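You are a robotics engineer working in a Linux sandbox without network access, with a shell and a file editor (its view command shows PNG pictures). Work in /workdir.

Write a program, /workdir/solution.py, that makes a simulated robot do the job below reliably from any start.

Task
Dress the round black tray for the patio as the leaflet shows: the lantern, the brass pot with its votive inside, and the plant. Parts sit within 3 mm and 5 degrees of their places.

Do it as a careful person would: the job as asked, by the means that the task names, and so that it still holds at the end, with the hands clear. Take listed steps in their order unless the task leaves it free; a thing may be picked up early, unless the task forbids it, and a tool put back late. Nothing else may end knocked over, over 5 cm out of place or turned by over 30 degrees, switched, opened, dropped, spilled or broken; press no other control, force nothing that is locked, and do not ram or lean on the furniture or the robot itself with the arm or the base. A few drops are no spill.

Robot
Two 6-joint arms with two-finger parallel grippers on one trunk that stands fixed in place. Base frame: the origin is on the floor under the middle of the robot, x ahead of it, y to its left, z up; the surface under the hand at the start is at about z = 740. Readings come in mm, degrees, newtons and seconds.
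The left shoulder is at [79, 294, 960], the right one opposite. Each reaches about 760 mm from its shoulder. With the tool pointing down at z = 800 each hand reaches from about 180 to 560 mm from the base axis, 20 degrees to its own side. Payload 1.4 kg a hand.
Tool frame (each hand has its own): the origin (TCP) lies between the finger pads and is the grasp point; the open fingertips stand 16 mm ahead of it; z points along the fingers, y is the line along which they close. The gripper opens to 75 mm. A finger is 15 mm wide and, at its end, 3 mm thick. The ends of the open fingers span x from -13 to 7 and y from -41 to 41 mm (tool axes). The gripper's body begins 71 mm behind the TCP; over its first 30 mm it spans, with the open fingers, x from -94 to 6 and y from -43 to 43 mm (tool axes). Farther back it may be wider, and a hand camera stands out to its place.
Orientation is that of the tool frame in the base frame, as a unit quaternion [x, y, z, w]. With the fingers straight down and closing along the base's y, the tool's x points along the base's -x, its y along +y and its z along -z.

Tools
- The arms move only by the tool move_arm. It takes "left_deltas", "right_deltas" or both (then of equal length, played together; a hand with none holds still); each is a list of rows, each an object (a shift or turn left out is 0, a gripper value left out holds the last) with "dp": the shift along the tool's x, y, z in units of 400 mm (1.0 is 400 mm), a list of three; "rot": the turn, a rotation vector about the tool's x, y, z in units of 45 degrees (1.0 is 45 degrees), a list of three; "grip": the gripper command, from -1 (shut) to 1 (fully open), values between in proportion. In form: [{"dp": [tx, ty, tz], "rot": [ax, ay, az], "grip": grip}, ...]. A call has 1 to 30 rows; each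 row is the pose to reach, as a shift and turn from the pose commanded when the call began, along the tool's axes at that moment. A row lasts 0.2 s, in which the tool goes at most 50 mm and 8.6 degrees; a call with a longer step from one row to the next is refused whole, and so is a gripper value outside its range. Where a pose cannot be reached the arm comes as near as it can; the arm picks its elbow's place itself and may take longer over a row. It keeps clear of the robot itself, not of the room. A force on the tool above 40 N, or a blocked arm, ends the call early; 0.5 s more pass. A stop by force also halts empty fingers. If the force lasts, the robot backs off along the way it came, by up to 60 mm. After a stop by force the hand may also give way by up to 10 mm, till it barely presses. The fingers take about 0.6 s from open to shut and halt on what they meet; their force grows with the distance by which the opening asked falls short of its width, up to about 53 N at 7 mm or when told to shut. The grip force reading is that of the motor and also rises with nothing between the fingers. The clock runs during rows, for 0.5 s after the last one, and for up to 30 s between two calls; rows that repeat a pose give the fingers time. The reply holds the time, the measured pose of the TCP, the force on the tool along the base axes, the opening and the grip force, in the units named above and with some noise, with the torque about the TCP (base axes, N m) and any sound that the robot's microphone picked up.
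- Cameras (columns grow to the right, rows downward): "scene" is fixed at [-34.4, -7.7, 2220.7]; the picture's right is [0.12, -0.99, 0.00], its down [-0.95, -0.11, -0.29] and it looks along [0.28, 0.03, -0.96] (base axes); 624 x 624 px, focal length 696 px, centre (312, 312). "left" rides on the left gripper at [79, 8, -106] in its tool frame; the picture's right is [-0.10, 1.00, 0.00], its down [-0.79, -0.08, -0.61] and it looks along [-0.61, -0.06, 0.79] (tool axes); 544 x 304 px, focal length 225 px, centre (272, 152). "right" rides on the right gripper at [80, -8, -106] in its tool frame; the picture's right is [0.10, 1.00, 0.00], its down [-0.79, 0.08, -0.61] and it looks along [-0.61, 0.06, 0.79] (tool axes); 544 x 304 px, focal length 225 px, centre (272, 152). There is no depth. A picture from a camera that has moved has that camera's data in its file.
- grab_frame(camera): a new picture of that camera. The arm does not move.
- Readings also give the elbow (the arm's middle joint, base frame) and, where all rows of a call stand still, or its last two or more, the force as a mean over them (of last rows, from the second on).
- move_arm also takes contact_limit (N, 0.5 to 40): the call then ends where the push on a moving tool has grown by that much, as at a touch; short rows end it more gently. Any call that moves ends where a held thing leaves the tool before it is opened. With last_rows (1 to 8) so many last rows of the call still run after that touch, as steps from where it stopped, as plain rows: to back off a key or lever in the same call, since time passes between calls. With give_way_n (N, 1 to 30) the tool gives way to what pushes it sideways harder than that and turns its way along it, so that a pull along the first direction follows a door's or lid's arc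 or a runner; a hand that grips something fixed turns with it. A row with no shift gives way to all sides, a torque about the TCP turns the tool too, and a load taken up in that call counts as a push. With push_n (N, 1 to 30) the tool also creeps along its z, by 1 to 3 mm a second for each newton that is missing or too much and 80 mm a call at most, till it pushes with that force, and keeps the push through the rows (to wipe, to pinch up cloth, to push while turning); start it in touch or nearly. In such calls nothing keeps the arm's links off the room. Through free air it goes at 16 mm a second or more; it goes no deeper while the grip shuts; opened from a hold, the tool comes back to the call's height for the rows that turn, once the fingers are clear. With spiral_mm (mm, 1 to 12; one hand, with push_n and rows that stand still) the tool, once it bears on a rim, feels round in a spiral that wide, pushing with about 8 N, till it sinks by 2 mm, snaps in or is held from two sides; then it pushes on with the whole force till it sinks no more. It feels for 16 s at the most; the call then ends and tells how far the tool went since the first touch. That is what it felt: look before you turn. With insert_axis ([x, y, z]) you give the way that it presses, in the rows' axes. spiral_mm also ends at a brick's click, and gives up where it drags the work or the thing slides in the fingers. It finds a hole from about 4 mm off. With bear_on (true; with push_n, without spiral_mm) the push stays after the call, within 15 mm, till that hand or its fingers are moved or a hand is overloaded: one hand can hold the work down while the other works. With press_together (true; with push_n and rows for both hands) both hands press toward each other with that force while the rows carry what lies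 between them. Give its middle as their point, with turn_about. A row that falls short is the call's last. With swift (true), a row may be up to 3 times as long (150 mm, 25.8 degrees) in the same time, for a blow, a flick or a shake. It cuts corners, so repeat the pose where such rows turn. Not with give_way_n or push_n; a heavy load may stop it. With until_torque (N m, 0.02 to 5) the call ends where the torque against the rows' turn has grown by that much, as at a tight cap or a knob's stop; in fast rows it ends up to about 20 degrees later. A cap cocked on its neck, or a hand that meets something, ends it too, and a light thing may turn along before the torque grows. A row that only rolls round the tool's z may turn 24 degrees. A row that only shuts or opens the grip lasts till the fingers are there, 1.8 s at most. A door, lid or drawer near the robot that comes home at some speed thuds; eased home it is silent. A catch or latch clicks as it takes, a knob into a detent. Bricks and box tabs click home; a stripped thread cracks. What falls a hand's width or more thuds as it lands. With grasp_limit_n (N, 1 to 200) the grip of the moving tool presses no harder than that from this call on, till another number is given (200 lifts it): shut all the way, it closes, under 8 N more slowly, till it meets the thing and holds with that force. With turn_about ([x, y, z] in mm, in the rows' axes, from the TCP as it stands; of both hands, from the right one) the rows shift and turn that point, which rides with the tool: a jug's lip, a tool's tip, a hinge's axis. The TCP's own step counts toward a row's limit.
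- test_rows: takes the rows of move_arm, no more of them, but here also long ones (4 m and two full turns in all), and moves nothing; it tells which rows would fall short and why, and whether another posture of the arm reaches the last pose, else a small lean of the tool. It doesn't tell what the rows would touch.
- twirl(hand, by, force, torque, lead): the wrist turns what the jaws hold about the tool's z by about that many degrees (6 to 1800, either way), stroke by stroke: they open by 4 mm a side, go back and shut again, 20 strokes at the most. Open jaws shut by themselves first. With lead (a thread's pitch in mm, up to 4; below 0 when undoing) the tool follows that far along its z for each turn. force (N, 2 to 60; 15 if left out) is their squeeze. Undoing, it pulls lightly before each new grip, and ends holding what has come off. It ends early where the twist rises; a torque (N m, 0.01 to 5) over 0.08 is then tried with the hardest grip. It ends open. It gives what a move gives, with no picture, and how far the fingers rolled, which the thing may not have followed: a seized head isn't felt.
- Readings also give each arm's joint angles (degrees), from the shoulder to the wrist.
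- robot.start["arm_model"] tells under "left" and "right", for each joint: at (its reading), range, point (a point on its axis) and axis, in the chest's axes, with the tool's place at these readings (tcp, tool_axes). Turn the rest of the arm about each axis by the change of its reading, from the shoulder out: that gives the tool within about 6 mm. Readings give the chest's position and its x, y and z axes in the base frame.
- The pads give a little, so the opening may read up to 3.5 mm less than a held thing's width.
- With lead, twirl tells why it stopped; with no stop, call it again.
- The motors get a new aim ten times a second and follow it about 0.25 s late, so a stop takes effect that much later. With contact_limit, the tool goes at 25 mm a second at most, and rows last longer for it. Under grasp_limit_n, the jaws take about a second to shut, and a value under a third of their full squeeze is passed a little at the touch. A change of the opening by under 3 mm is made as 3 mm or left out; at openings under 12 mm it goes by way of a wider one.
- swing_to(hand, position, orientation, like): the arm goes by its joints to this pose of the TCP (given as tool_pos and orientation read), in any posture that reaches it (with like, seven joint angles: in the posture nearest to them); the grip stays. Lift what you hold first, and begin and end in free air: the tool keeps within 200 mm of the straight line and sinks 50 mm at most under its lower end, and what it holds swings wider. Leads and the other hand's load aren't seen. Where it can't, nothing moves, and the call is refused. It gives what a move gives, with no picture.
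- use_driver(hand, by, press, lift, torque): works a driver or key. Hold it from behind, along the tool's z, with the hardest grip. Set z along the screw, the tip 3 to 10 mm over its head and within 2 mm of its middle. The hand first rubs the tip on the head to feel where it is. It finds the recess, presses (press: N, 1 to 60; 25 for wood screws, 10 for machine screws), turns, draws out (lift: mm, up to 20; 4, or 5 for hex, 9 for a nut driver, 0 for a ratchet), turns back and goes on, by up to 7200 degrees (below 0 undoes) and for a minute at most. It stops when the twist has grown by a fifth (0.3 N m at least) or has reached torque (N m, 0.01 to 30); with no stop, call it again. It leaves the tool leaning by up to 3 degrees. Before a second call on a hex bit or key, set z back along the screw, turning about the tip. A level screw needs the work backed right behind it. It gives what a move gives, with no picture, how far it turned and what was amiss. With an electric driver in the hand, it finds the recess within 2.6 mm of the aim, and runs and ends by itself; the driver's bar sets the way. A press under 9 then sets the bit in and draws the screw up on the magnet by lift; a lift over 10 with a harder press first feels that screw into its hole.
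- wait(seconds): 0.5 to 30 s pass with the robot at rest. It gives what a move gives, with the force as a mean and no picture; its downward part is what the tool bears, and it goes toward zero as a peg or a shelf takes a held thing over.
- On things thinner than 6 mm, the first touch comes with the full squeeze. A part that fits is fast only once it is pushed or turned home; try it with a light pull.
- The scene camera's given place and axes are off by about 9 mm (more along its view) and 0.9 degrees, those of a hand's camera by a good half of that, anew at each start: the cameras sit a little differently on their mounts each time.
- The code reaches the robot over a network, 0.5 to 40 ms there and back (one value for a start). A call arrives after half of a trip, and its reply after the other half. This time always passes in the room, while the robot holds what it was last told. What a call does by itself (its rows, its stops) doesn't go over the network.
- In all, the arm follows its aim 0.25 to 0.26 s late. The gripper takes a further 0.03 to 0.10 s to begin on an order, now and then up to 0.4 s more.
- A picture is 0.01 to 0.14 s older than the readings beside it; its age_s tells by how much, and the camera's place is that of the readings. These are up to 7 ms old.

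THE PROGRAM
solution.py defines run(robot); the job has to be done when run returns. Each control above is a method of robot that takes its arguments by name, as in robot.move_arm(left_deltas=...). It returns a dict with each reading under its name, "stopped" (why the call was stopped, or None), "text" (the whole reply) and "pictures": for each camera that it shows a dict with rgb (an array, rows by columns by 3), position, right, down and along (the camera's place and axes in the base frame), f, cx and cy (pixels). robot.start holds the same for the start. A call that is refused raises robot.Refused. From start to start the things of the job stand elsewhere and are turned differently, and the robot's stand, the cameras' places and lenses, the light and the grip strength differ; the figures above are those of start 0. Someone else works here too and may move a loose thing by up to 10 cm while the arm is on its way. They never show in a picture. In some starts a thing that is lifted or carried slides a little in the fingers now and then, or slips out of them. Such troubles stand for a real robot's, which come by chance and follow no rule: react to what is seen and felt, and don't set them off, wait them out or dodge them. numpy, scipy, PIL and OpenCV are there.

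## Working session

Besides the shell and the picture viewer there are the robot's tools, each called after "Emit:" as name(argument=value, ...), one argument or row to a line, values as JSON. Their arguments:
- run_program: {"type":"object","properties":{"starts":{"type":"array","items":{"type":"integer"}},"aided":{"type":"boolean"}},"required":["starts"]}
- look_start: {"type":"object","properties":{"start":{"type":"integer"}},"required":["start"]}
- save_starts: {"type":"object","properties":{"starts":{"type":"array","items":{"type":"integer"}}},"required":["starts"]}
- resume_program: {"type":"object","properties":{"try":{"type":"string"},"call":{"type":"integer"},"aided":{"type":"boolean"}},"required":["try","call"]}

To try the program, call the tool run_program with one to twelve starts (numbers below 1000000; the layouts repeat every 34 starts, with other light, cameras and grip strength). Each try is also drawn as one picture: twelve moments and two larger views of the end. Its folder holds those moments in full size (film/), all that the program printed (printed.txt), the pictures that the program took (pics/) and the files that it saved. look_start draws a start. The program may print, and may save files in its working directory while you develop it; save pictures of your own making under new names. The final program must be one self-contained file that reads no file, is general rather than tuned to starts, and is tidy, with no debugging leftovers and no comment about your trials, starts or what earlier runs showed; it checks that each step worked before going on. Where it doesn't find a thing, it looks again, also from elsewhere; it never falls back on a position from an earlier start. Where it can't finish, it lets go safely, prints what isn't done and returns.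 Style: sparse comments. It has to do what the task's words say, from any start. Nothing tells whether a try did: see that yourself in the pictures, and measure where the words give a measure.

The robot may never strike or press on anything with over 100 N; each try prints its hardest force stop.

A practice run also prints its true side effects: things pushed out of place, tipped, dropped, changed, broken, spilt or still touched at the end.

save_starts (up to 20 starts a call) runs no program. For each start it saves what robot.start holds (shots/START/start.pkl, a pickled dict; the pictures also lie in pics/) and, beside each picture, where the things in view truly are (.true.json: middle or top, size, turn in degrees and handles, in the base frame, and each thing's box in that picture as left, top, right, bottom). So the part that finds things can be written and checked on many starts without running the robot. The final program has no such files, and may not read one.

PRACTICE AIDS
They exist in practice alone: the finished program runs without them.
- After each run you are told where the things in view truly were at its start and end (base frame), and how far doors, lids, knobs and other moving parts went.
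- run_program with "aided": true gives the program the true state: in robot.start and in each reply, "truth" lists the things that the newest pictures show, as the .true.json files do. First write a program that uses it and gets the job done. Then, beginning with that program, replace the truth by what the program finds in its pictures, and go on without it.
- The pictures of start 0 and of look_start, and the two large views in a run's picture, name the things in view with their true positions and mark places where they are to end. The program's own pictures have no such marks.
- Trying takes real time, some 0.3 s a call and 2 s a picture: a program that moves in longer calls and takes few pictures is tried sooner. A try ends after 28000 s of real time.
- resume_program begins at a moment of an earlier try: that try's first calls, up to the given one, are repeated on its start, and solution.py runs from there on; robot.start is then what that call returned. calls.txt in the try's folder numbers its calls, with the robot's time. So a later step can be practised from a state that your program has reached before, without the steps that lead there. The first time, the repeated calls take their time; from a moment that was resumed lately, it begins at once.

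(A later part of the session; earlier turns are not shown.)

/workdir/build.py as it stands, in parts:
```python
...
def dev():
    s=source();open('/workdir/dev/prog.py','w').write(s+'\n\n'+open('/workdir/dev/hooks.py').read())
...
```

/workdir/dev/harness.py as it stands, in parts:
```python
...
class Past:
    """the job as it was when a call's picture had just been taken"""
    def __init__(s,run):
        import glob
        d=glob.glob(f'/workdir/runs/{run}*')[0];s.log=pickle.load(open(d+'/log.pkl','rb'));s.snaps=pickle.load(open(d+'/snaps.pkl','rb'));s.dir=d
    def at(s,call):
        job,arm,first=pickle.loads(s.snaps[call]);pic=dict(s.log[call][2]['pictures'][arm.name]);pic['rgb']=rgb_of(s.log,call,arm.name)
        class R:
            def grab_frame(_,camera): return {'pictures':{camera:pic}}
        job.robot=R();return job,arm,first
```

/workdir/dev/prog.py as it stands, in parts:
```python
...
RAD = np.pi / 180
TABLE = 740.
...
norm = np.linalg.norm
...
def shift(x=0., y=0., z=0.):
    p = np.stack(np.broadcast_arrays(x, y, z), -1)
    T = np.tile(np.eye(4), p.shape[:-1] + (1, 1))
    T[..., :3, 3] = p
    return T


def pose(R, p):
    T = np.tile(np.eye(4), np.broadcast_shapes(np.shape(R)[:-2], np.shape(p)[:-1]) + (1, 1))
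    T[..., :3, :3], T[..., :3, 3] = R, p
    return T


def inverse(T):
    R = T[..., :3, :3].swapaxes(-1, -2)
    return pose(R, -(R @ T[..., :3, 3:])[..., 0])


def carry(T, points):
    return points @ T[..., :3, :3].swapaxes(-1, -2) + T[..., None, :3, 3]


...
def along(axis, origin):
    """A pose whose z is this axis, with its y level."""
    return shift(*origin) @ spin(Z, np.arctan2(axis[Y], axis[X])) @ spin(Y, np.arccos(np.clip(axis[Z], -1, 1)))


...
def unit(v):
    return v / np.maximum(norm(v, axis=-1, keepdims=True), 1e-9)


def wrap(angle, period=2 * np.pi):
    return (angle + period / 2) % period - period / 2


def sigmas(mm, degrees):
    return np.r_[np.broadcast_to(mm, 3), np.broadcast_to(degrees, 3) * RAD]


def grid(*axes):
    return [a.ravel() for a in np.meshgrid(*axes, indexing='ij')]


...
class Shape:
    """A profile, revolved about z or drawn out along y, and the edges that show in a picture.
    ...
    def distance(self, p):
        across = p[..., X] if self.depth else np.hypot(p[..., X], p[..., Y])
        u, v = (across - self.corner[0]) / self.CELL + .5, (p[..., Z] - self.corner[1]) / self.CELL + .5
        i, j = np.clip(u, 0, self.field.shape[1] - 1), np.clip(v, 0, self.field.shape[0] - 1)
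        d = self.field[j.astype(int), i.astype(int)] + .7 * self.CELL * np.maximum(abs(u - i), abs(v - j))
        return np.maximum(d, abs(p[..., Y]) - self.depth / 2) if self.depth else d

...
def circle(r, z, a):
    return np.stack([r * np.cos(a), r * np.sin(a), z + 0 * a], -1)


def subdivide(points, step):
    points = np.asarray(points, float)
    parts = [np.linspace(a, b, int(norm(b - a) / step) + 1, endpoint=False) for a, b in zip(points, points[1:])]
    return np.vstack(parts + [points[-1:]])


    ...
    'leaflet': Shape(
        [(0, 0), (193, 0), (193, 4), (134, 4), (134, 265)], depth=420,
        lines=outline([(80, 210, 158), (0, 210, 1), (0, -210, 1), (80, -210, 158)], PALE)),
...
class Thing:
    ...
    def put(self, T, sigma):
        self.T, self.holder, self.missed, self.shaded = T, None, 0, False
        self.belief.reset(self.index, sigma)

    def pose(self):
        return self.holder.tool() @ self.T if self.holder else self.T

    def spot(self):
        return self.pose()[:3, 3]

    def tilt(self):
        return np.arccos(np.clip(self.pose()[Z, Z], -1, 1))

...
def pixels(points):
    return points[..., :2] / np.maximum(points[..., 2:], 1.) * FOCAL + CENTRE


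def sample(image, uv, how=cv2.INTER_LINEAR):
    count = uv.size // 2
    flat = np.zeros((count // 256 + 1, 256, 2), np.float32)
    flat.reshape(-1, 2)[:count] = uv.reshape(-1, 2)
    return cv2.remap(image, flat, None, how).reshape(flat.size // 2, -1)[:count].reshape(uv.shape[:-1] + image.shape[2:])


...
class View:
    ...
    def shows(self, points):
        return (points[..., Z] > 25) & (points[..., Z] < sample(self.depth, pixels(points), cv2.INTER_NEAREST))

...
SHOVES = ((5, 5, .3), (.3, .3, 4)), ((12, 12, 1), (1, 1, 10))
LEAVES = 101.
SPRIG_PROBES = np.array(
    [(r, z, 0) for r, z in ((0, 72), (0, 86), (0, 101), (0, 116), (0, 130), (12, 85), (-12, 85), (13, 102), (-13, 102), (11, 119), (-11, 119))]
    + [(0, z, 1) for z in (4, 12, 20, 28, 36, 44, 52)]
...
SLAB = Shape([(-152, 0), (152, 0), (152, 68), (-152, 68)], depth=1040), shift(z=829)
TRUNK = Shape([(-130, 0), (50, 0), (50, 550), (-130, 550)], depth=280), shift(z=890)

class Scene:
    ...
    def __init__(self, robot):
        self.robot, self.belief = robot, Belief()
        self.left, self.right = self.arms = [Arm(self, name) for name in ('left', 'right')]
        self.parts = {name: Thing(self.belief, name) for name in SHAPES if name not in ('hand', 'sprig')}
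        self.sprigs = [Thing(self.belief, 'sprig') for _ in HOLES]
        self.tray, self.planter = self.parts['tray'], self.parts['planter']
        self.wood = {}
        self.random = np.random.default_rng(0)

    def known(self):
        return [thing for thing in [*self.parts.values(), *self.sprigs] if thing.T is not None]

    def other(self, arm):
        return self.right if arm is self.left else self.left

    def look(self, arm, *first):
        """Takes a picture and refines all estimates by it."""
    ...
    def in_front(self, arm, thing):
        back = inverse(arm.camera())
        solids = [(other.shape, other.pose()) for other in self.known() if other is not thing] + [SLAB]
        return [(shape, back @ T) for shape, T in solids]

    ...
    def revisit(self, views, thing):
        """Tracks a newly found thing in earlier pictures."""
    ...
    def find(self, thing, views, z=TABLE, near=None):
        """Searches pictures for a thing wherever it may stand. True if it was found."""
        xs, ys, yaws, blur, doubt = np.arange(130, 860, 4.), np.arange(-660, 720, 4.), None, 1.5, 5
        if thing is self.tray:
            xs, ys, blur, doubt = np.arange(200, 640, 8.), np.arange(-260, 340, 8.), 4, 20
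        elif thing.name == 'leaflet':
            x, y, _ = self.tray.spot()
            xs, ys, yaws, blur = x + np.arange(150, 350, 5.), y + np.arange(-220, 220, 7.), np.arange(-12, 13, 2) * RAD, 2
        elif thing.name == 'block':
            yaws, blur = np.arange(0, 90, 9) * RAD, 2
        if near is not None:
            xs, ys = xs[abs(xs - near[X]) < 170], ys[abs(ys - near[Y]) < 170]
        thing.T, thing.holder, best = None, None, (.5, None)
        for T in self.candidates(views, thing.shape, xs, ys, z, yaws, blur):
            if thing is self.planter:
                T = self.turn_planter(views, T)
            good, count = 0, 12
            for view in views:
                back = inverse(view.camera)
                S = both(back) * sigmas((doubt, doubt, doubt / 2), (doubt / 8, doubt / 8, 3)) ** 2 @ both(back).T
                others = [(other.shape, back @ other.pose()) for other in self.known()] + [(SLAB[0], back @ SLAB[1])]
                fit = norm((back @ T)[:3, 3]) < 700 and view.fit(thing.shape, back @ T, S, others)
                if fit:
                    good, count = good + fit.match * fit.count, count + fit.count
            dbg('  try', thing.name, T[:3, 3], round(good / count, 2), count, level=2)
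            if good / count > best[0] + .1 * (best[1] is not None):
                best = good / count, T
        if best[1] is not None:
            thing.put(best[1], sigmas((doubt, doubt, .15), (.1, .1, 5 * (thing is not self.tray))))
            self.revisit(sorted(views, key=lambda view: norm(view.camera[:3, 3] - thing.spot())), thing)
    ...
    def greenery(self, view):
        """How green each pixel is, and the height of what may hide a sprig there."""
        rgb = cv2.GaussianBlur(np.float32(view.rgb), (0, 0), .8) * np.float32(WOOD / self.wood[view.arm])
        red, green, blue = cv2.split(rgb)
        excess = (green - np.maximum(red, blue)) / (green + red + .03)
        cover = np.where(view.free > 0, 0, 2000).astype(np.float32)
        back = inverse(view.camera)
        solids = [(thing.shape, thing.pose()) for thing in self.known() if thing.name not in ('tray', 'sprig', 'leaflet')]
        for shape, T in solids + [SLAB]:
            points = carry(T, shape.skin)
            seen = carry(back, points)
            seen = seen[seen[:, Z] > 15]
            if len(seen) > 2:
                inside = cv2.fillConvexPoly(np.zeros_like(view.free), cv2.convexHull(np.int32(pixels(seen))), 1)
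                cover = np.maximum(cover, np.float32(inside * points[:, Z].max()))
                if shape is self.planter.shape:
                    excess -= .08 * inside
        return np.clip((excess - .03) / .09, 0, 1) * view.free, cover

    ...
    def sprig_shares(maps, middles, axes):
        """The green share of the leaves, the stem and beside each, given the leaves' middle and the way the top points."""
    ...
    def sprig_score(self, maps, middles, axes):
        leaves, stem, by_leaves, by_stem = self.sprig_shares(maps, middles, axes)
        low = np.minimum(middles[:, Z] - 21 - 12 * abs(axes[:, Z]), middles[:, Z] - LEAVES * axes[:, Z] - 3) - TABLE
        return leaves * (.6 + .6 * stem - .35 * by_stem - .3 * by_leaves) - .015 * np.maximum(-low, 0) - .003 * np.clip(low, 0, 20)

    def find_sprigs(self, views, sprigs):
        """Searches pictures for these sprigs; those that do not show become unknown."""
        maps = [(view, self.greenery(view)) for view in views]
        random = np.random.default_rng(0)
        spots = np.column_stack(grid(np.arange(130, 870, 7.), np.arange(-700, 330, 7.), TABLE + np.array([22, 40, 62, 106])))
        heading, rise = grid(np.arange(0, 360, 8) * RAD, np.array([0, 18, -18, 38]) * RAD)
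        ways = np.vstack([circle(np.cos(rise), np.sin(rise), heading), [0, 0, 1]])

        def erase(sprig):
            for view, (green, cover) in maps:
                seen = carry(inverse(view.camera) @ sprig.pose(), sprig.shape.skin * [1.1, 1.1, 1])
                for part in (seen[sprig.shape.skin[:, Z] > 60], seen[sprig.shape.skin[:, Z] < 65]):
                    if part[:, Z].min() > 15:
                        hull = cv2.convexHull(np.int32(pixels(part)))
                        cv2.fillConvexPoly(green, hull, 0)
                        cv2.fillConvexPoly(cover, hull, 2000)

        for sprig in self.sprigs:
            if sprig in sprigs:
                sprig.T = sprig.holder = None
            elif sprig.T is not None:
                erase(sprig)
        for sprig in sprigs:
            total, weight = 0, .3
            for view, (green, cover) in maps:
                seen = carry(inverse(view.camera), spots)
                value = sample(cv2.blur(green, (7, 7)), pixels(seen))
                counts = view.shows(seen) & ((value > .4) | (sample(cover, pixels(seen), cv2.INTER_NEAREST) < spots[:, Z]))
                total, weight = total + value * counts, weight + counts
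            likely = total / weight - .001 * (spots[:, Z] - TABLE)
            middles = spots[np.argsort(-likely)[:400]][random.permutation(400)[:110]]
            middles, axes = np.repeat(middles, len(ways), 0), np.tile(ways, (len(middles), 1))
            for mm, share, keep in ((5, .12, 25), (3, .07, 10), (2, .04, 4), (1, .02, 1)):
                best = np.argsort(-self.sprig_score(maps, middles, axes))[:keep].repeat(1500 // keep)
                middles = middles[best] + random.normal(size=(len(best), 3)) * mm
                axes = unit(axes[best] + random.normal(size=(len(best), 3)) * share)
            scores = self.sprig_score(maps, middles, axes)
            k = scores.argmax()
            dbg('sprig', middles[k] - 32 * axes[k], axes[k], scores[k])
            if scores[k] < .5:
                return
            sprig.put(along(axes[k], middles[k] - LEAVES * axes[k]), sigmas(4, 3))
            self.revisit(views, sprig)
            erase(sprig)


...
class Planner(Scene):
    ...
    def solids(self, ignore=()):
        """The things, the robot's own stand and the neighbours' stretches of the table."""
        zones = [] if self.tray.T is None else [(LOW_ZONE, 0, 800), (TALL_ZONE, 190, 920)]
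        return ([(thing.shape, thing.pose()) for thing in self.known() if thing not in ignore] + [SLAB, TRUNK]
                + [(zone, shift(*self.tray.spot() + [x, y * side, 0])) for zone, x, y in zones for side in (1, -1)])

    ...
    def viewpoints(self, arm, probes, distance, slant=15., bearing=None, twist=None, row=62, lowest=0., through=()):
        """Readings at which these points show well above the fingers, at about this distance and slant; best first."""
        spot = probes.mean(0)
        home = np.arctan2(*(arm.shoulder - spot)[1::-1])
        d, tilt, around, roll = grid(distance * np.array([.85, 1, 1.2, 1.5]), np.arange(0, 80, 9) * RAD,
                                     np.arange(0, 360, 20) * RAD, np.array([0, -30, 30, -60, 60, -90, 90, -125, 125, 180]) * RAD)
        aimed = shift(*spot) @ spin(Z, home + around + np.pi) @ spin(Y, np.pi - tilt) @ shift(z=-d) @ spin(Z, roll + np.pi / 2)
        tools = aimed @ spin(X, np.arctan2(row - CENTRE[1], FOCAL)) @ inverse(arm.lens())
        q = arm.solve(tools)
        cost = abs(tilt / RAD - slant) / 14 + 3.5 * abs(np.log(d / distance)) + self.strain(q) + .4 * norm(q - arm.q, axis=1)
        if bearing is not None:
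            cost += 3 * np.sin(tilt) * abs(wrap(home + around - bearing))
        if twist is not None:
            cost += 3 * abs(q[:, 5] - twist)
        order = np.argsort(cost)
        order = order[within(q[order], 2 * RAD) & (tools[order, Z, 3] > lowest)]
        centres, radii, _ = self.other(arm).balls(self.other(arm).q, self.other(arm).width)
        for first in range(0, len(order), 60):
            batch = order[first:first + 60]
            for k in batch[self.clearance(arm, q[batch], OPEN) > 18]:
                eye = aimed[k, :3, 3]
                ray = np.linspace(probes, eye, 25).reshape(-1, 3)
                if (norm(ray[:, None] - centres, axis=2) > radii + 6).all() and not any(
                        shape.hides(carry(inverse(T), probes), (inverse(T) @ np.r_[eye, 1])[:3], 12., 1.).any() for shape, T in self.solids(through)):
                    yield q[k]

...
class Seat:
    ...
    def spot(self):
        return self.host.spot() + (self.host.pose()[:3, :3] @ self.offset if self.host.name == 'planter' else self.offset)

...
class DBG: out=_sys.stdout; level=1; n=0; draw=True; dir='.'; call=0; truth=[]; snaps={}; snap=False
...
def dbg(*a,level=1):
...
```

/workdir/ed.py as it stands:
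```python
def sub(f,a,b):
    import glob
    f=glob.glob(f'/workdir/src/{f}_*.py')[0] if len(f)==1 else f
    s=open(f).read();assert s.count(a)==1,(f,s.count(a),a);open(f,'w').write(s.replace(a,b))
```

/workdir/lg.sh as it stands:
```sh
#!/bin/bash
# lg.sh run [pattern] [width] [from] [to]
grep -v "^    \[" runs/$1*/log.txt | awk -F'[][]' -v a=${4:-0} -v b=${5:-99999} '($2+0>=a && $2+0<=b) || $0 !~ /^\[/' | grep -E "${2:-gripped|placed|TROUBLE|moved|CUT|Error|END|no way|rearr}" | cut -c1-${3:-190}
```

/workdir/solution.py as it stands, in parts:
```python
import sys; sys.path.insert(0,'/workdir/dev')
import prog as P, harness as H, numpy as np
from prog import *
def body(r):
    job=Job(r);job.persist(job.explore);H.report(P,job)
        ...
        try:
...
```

View /workdir/tmp/m.png

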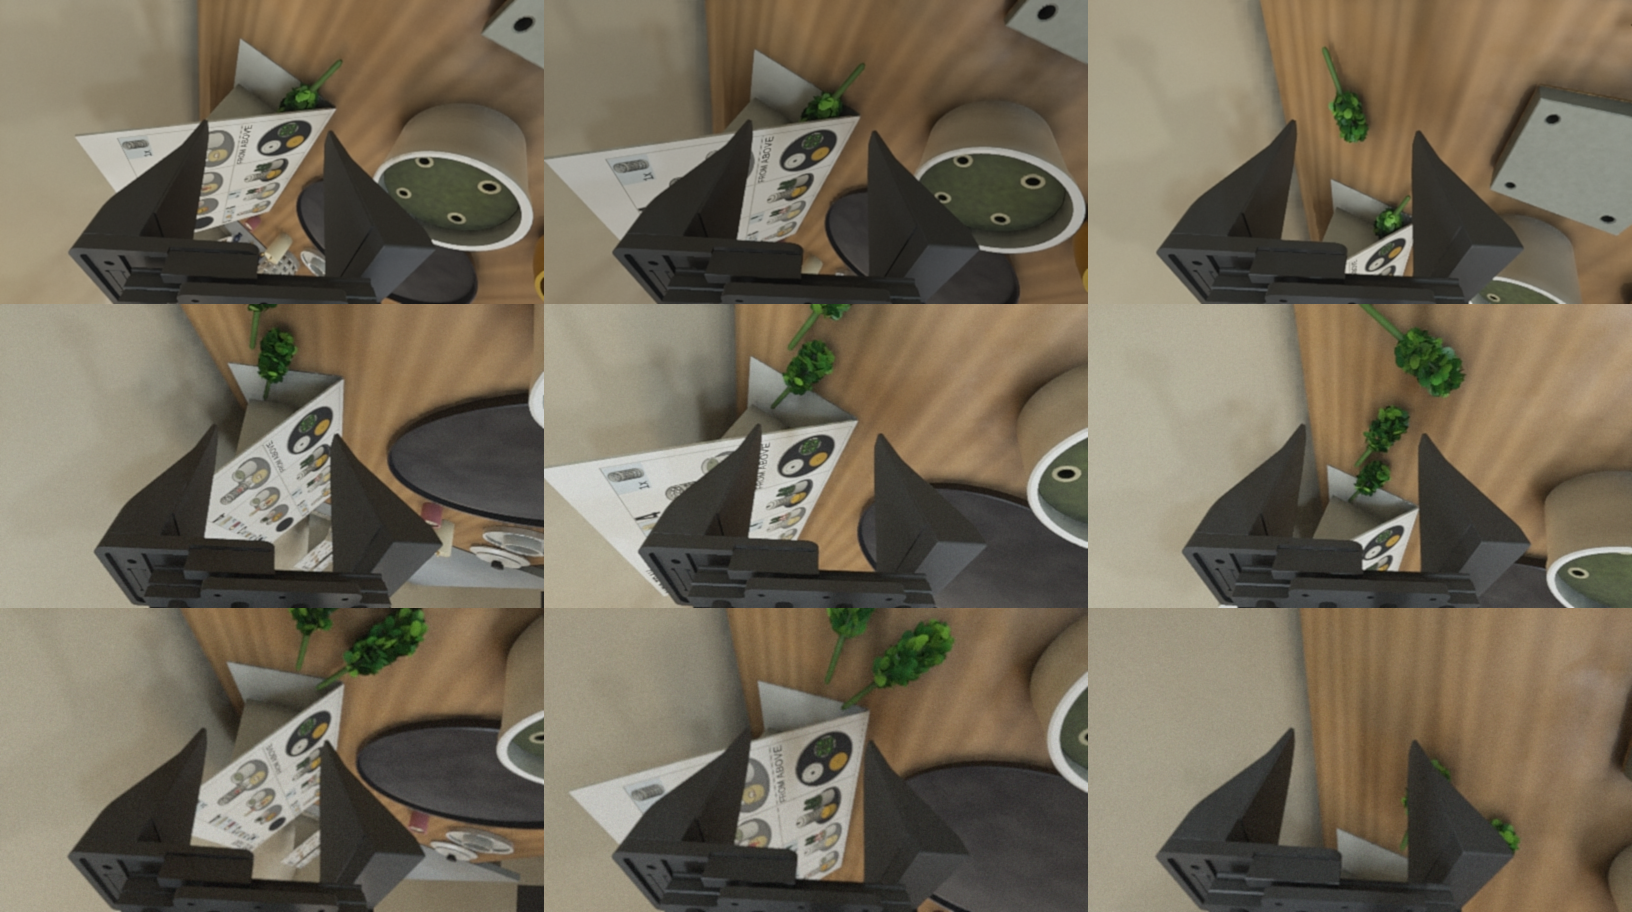

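```bash
cd /workdir; cat > t47.py <<'E'
import sys,pickle,time;sys.path.insert(0,'/workdir/dev')
from prog import *
import harness as H
DBG.level=0;DBG.draw=False
ims=[]
for run,k in (('019_start3',-6),('019_start14',-6),('019_start33',-6),('019_start6',-6)):
    p=H.Past(run);c=sorted(p.snaps)[k];job,arm,first=p.at(c);v=job.look(arm);L=job.parts['leaflet'].T
    im=cv2.resize(v.rgb,None,fx=3,fy=3,interpolation=cv2.INTER_CUBIC);im=np.uint8(255*(im/255)**.7)
    def ln(a,b,col=(255,0,0)):
        P=np.linspace(a,b,12);uv=pixels(carry(inverse(v.camera)@L,P))
        for u in uv: cv2.circle(im,tuple(((u+.5)*3).astype(int)),1,col,-1)
    w=float(sys.argv[1]);xb=float(sys.argv[2]);xf=float(sys.argv[3])
    ln([0,-210,3],[xf,-210,3]);ln([xf,-210,3],[xf,0,3]);ln([0,-210,0],[134,-210,265])
    ln([20,-w,3],[xb,-w,3],(0,0,255));ln([xb,-w,3],[xb,-w,200],(0,0,255))
    u=pixels(carry(inverse(v.camera)@L,np.array([[100.,-170,30]])))[0]*3;x=int(np.clip(u[0]-350,0,932));y=int(np.clip(u[1]-200,0,500))
    ims.append(im[y:y+400,x:x+700])
cv2.imwrite('tmp/m.png',np.vstack([np.hstack(ims[:2]),np.hstack(ims[2:])])[...,::-1])
E
python t47.py 126 193 193
```

```text
(no output)
```

View /workdir/tmp/m.png

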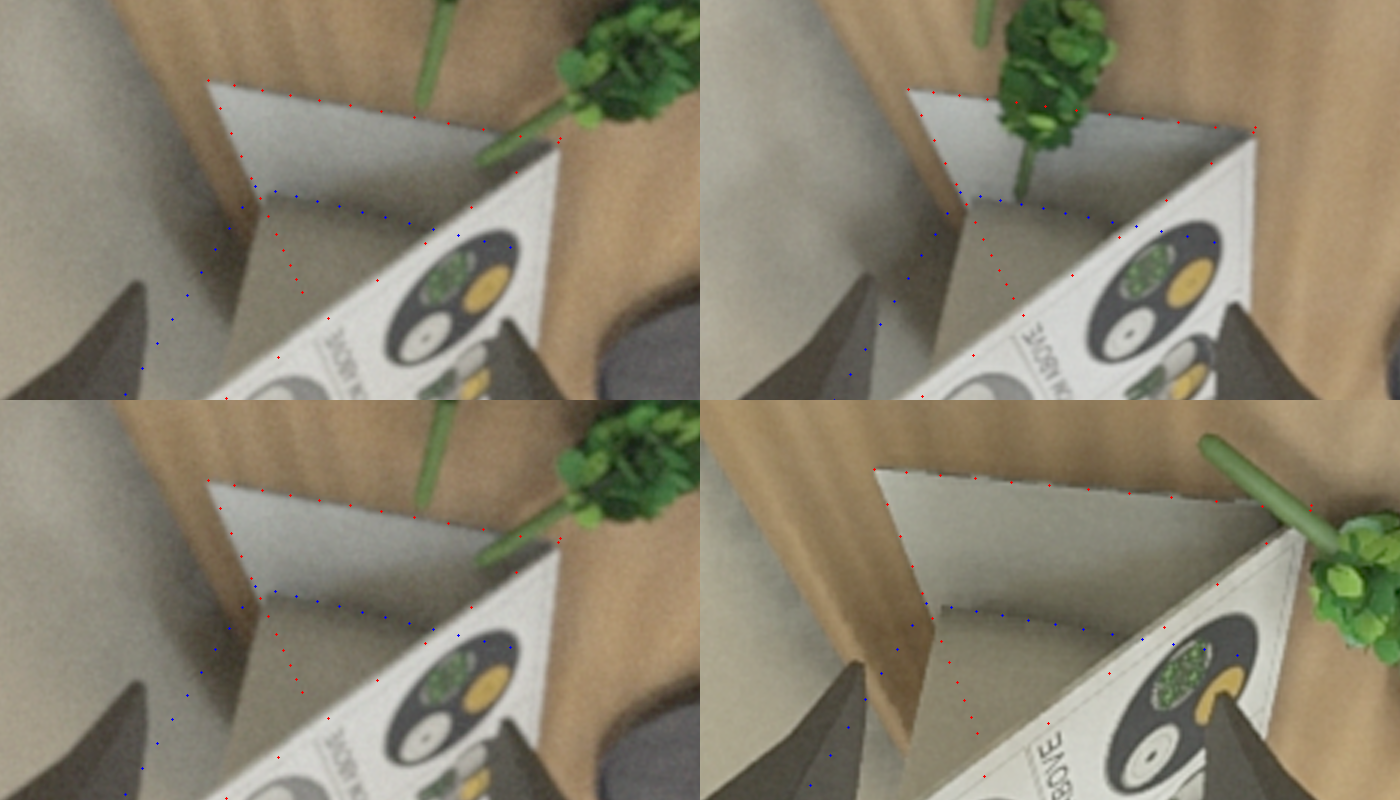

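```bash
cd /workdir; sed -i "s#d=glob.glob(f'/workdir/runs/{run}\*')\[0\]#d=sorted(glob.glob(f'/workdir/runs/{run}*'))[0]#" dev/harness.py; sed -i 's#grep -v "^    \\\[" runs/$1\*/log.txt#grep -v "^    \\[" $(ls -d runs/$1* | head -1)/log.txt#' lg.sh; cat > e2.py <<'E'
from ed import sub
sub('b',"[(0, 0), (193, 0), (193, 4), (134, 4), (134, 265)], depth=420,","[(0, 0), (193, 0), (193, 2), (6, 2), (48, 80), (134, 110), (134, 265)], depth=420,")
sub('e',"TRUNK = Shape(","PROP = Shape([(0, 0), (193, 0), (134, 265)], depth=250)\nBOARD = np.array([(20, -210, 40), (20, 210, 40), (134, 210, 265), (134, -210, 265)], float)\nTRUNK = Shape(")
sub('e',"""        self.tray, self.planter = self.parts['tray'], self.parts['planter']
""","""        self.tray, self.planter, self.leaflet = (self.parts[name] for name in ('tray', 'planter', 'leaflet'))
""")
sub('e',"""    def other(self, arm):""","""    def bodies(self, ignore=()):
        \"\"\"Shapes and poses of the things and of the robot's stand.\"\"\"
        things = [thing for thing in self.known() if thing not in ignore]
        return [(thing.shape, thing.pose()) for thing in things] + [(PROP, self.leaflet.T)] * (self.leaflet in things) + [SLAB]

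    def other(self, arm):""")
sub('e',"""        solids = [(other.shape, other.pose()) for other in self.known() if other is not thing] + [SLAB]
        return [(shape, back @ T) for shape, T in solids]""","""        return [(shape, back @ T) for shape, T in self.bodies([thing])]""")
sub('e',"""                others = [(other.shape, back @ other.pose()) for other in self.known()] + [(SLAB[0], back @ SLAB[1])]
""","""                others = [(shape, back @ there) for shape, there in self.bodies()]
""")
sub('e',"elif thing.name == 'leaflet':","elif thing is self.leaflet:")
sub('e',"x + np.arange(150, 350, 5.), y + np.arange(-220, 220, 7.), np.arange(-12, 13, 2) * RAD, 2","x + np.arange(160, 330, 5.), y + np.arange(-240, 240, 7.), np.arange(-18, 19, 2) * RAD, 2")
sub('e',"""        solids = [(thing.shape, thing.pose()) for thing in self.known() if thing.name not in ('tray', 'sprig', 'leaflet')]
        for shape, T in solids + [SLAB]:
            points = carry(T, shape.skin)
            seen = carry(back, points)
            seen = seen[seen[:, Z] > 15]
            if len(seen) > 2:
                inside = cv2.fillConvexPoly(np.zeros_like(view.free), cv2.convexHull(np.int32(pixels(seen))), 1)
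                cover = np.maximum(cover, np.float32(inside * points[:, Z].max()))
                if shape is self.planter.shape:
                    excess -= .08 * inside
""","""        for shape, T in self.bodies([self.tray, *self.sprigs]):
            points = carry(T, subdivide(BOARD[[0, 1, 2, 3, 0]], 20) if shape is self.leaflet.shape else shape.skin)
            seen = carry(back, points)
            seen = seen[seen[:, Z] > 15]
            if len(seen) > 2 and shape is not PROP:
                inside = cv2.fillConvexPoly(np.zeros_like(view.free), cv2.convexHull(np.int32(pixels(seen))), 1)
                cover = np.maximum(cover, np.float32(inside * points[:, Z].max()))
                excess -= inside * (.08 * (shape is self.planter.shape) + (shape is self.leaflet.shape))
""")
sub('e',"""        leaves, stem, by_leaves, by_stem = self.sprig_shares(maps, middles, axes)
        low = np.minimum(middles[:, Z] - 21 - 12 * abs(axes[:, Z]), middles[:, Z] - LEAVES * axes[:, Z] - 3) - TABLE
        return leaves * (.6 + .6 * stem - .35 * by_stem - .3 * by_leaves) - .015 * np.maximum(-low, 0) - .003 * np.clip(low, 0, 20)
""","""        \"\"\"How well sprigs fit the pictures. One that does not lie flat on the table needs something to rest on.\"\"\"
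        leaves, stem, by_leaves, by_stem = self.sprig_shares(maps, middles, axes)
        points = middles + np.array([0, 40, 70, 95])[:, None, None] * -axes
        room = np.min([shape.distance(carry(inverse(T), points)) for shape, T in self.bodies([self.leaflet, *self.sprigs])], 0)
        propped = (room[0] < 30) | (room[1:].min(0) < 10)
        raised = np.maximum(abs(middles[:, Z] - TABLE - 23), 80 * abs(axes[:, Z]))
        sunk = np.maximum(np.maximum(TABLE + 2 - points[3, :, Z], TABLE + 20 - points[0, :, Z]), np.minimum(16 - room[0], 20))
        return (leaves * (.6 + .6 * stem - .35 * by_stem - .3 * by_leaves)
                - np.clip(.015 * (raised - 3), 0, np.where(propped, .06, .4)) - .015 * np.maximum(sunk, 0))
""")
sub('e',"""        spots = np.column_stack(grid(np.arange(130, 870, 7.), np.arange(-700, 330, 7.), TABLE + np.array([22, 40, 62, 106])))
        heading, rise = grid(np.arange(0, 360, 8) * RAD, np.array([0, 18, -18, 38]) * RAD)
        ways = np.vstack([circle(np.cos(rise), np.sin(rise), heading), [0, 0, 1]])
""","""        x, y = grid(np.arange(130, 870, 7.), np.arange(-700, 330, 7.))
""")
sub('e',"""            total, weight = 0, .3
            for view, (green, cover) in maps:
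                seen = carry(inverse(view.camera), spots)
                value = sample(cv2.blur(green, (7, 7)), pixels(seen))
                counts = view.shows(seen) & ((value > .4) | (sample(cover, pixels(seen), cv2.INTER_NEAREST) < spots[:, Z]))
                total, weight = total + value * counts, weight + counts
            likely = total / weight - .001 * (spots[:, Z] - TABLE)
            middles = spots[np.argsort(-likely)[:400]][random.permutation(400)[:110]]
            middles, axes = np.repeat(middles, len(ways), 0), np.tile(ways, (len(middles), 1))
            for mm, share, keep in ((5, .12, 25), (3, .07, 10), (2, .04, 4), (1, .02, 1)):
                best = np.argsort(-self.sprig_score(maps, middles, axes))[:keep].repeat(1500 // keep)
                middles = middles[best] + random.normal(size=(len(best), 3)) * mm
                axes = unit(axes[best] + random.normal(size=(len(best), 3)) * share)
            scores = self.sprig_score(maps, middles, axes)
            k = scores.argmax()
            dbg('sprig', middles[k] - 32 * axes[k], axes[k], scores[k])
            if scores[k] < .5:
                return
            sprig.put(along(axes[k], middles[k] - LEAVES * axes[k]), sigmas(4, 3))
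            self.revisit(views, sprig)
""","""            score, middle, axis = max((likeliest(*rest) for rest in SPRIG_RESTS), key=lambda found: found[0])
            dbg('sprig', middle - 32 * axis, axis, score)
            if score < .5:
                return
            flat = abs(axis[Z]) < .01
            sprig.put(along(axis, middle - LEAVES * axis), sigmas((4, 4, 2), (1.5, 1.5, 3)) if flat else sigmas(4, 3))
            self.revisit(views, sprig)
""")
sub('e',"""        for sprig in self.sprigs:
            if sprig in sprigs:
                sprig.T = sprig.holder = None""","""        def likeliest(height, rises):
            spots, total, weight = np.c_[x, y, TABLE + height + 0 * x], 0, .3
            for view, (green, cover) in maps:
                seen = carry(inverse(view.camera), spots)
                value = sample(cv2.blur(green, (7, 7)), pixels(seen))
                counts = view.shows(seen) & ((value > .4) | (sample(cover, pixels(seen), cv2.INTER_NEAREST) < spots[:, Z]))
                total, weight = total + value * counts, weight + counts
            heading, rise = grid(np.arange(0, 360, 8 if rises != [90] else 360) * RAD, np.array(rises) * RAD)
            middles = spots[np.argsort(-total / weight)[:240]][random.permutation(240)[:150 // len(rises)]].repeat(len(rise), 0)
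            axes = np.tile(circle(np.cos(rise), np.sin(rise), heading), (len(middles) // len(rise), 1))
            free = [1, 1, rises != [0]]
            for mm, share, keep in ((5, .12, 25), (3, .07, 10), (1.5, .03, 3)):
                best = np.argsort(-self.sprig_score(maps, middles, axes))[:keep].repeat(600 // keep)
                middles = middles[best] + random.normal(size=(len(best), 3)) * mm * free
                axes = unit(axes[best] + random.normal(size=(len(best), 3)) * share * free)
            scores = self.sprig_score(maps, middles, axes)
            return scores.max(), middles[scores.argmax()], axes[scores.argmax()]

        for sprig in self.sprigs:
            if sprig in sprigs:
                sprig.T = sprig.holder = None""")
sub('e',"LEAVES = 101.\n","LEAVES = 101.\nSPRIG_RESTS = (23, [0]), (63, [0]), (45, [-20, 20, 40]), (107, [90])\n")
sub('f',"""        return ([(thing.shape, thing.pose()) for thing in self.known() if thing not in ignore] + [SLAB, TRUNK]
                + [(zone, shift(*self.tray.spot() + [x, y * side, 0])) for zone, x, y in zones for side in (1, -1)])""",
"""        return self.bodies(ignore) + [TRUNK] + [(zone, shift(*self.tray.spot() + [x, y * side, 0])) for zone, x, y in zones for side in (1, -1)]""")
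sub('f',"for shape, T in self.solids(through)):","for shape, T in self.bodies(through)):")
E
python e2.py; python build.py; cat > t48.py <<'E'
import sys,pickle,time;sys.path.insert(0,'/workdir/dev')
import build;build.dev()
from prog import *
import harness as H
DBG.level=0;DBG.draw=False
def load(run,n=6):
    p=H.Past(run);views=[];truth={}
    for c in sorted(p.snaps):
        for t in p.log[c][2].get('truth',[]): truth[t['name'],tuple(np.round(t['centre']))]=t
    for c in sorted(p.snaps)[-n:]:
        job,arm,first=p.at(c);job.leaflet=job.parts['leaflet']
        for s in job.sprigs: s.T=None
        views.append(job.look(arm))
    for v in views: v.arm=job.right
    return job,views,list(truth.values())
def check(job,truth):
    g=job.tray.spot()-[t for t in truth if t['name']=='round tray'][0]['centre'];g[2]=0;o=''
    for t in truth:
        if t['name']=='boxwood sprig':
            c=[((s.pose()@[0,0,69,1])[:3]-g-t['centre'],s) for s in job.sprigs if s.T is not None]
            e,s=min(c,key=lambda x:norm(x[0]));z=s.pose()[:3,2]
            dy=wrap(np.arctan2(z[1],z[0])-(t['yaw']-90)*RAD,np.pi)/RAD*(t['tilt']>20)
            o+=f" [{norm(e):.0f} {dy:.0f} {s.tilt()/RAD-t['tilt']:.0f}]"+(f"!{np.array(t['centre']).astype(int)}" if norm(e)>8 else '')
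    return o
if __name__=='__main__':
  for run in sys.argv[1:]:
    job,views,truth=load(run);t=time.time();job.find_sprigs(views,job.sprigs);print(run,round(time.time()-t,1),check(job,truth),flush=True)
E
python t48.py 019_start{3,4,5,6,8,14,21,23,33}
```

```text
019_start3 3.0  [3 0 0] [2 0 1] [3 -0 -0] [1 -0 -0]
019_start4 2.9  [3 1 -0] [3 0 -1] [5 -0 0] [4 0 0]
019_start5 3.0  [5 -1 -0] [6 0 -0] [6 -1 0] [4 -1 -1]
019_start6 2.2  [273 58 -1]![ 300 -510  762] [1 -0 -0] [339 20 -0]![ 230 -521  762] [2 0 -1]
019_start8 3.0  [2 0 -1] [2 0 -0] [1 0 -0] [2 -1 -0]
019_start14 2.9  [1 4 0] [4 1 -0] [2 -0 0] [3 -1 -1]
019_start21 3.0  [5 -0 -0] [4 -0 -1] [2 -1 0] [4 -1 0]
019_start23 2.9  [2 0 -0] [1 0 -0] [2 1 -0] [1 -0 0]
019_start33 3.0  [5 -0 -0] [4 -0 -0] [3 -0 -0] [6 -0 0]
```

```bash
cd /workdir && wc -l src/*.py && ls runs | tail -30
```

```text
  195 src/a_geom.py
  182 src/b_shapes.py
  238 src/c_arm.py
  226 src/d_vision.py
  337 src/e_scene.py
  177 src/f_plan.py
  223 src/g_hands.py
  111 src/h_sprigs.py
  242 src/i_job.py
 1931 total
006_start7
007_start2
008_start2
009_start7
010_start0
010_start13
010_start19
011_start0
012_start0
013_start0
014_start0
015_start0
015_start7
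016_start0
017_start0
018_start1
018_start2
018_start3
019_start10
019_start12
019_start14
019_start21
019_start23
019_start3
019_start33
019_start4
019_start5
019_start6
019_start8
019_start9
```

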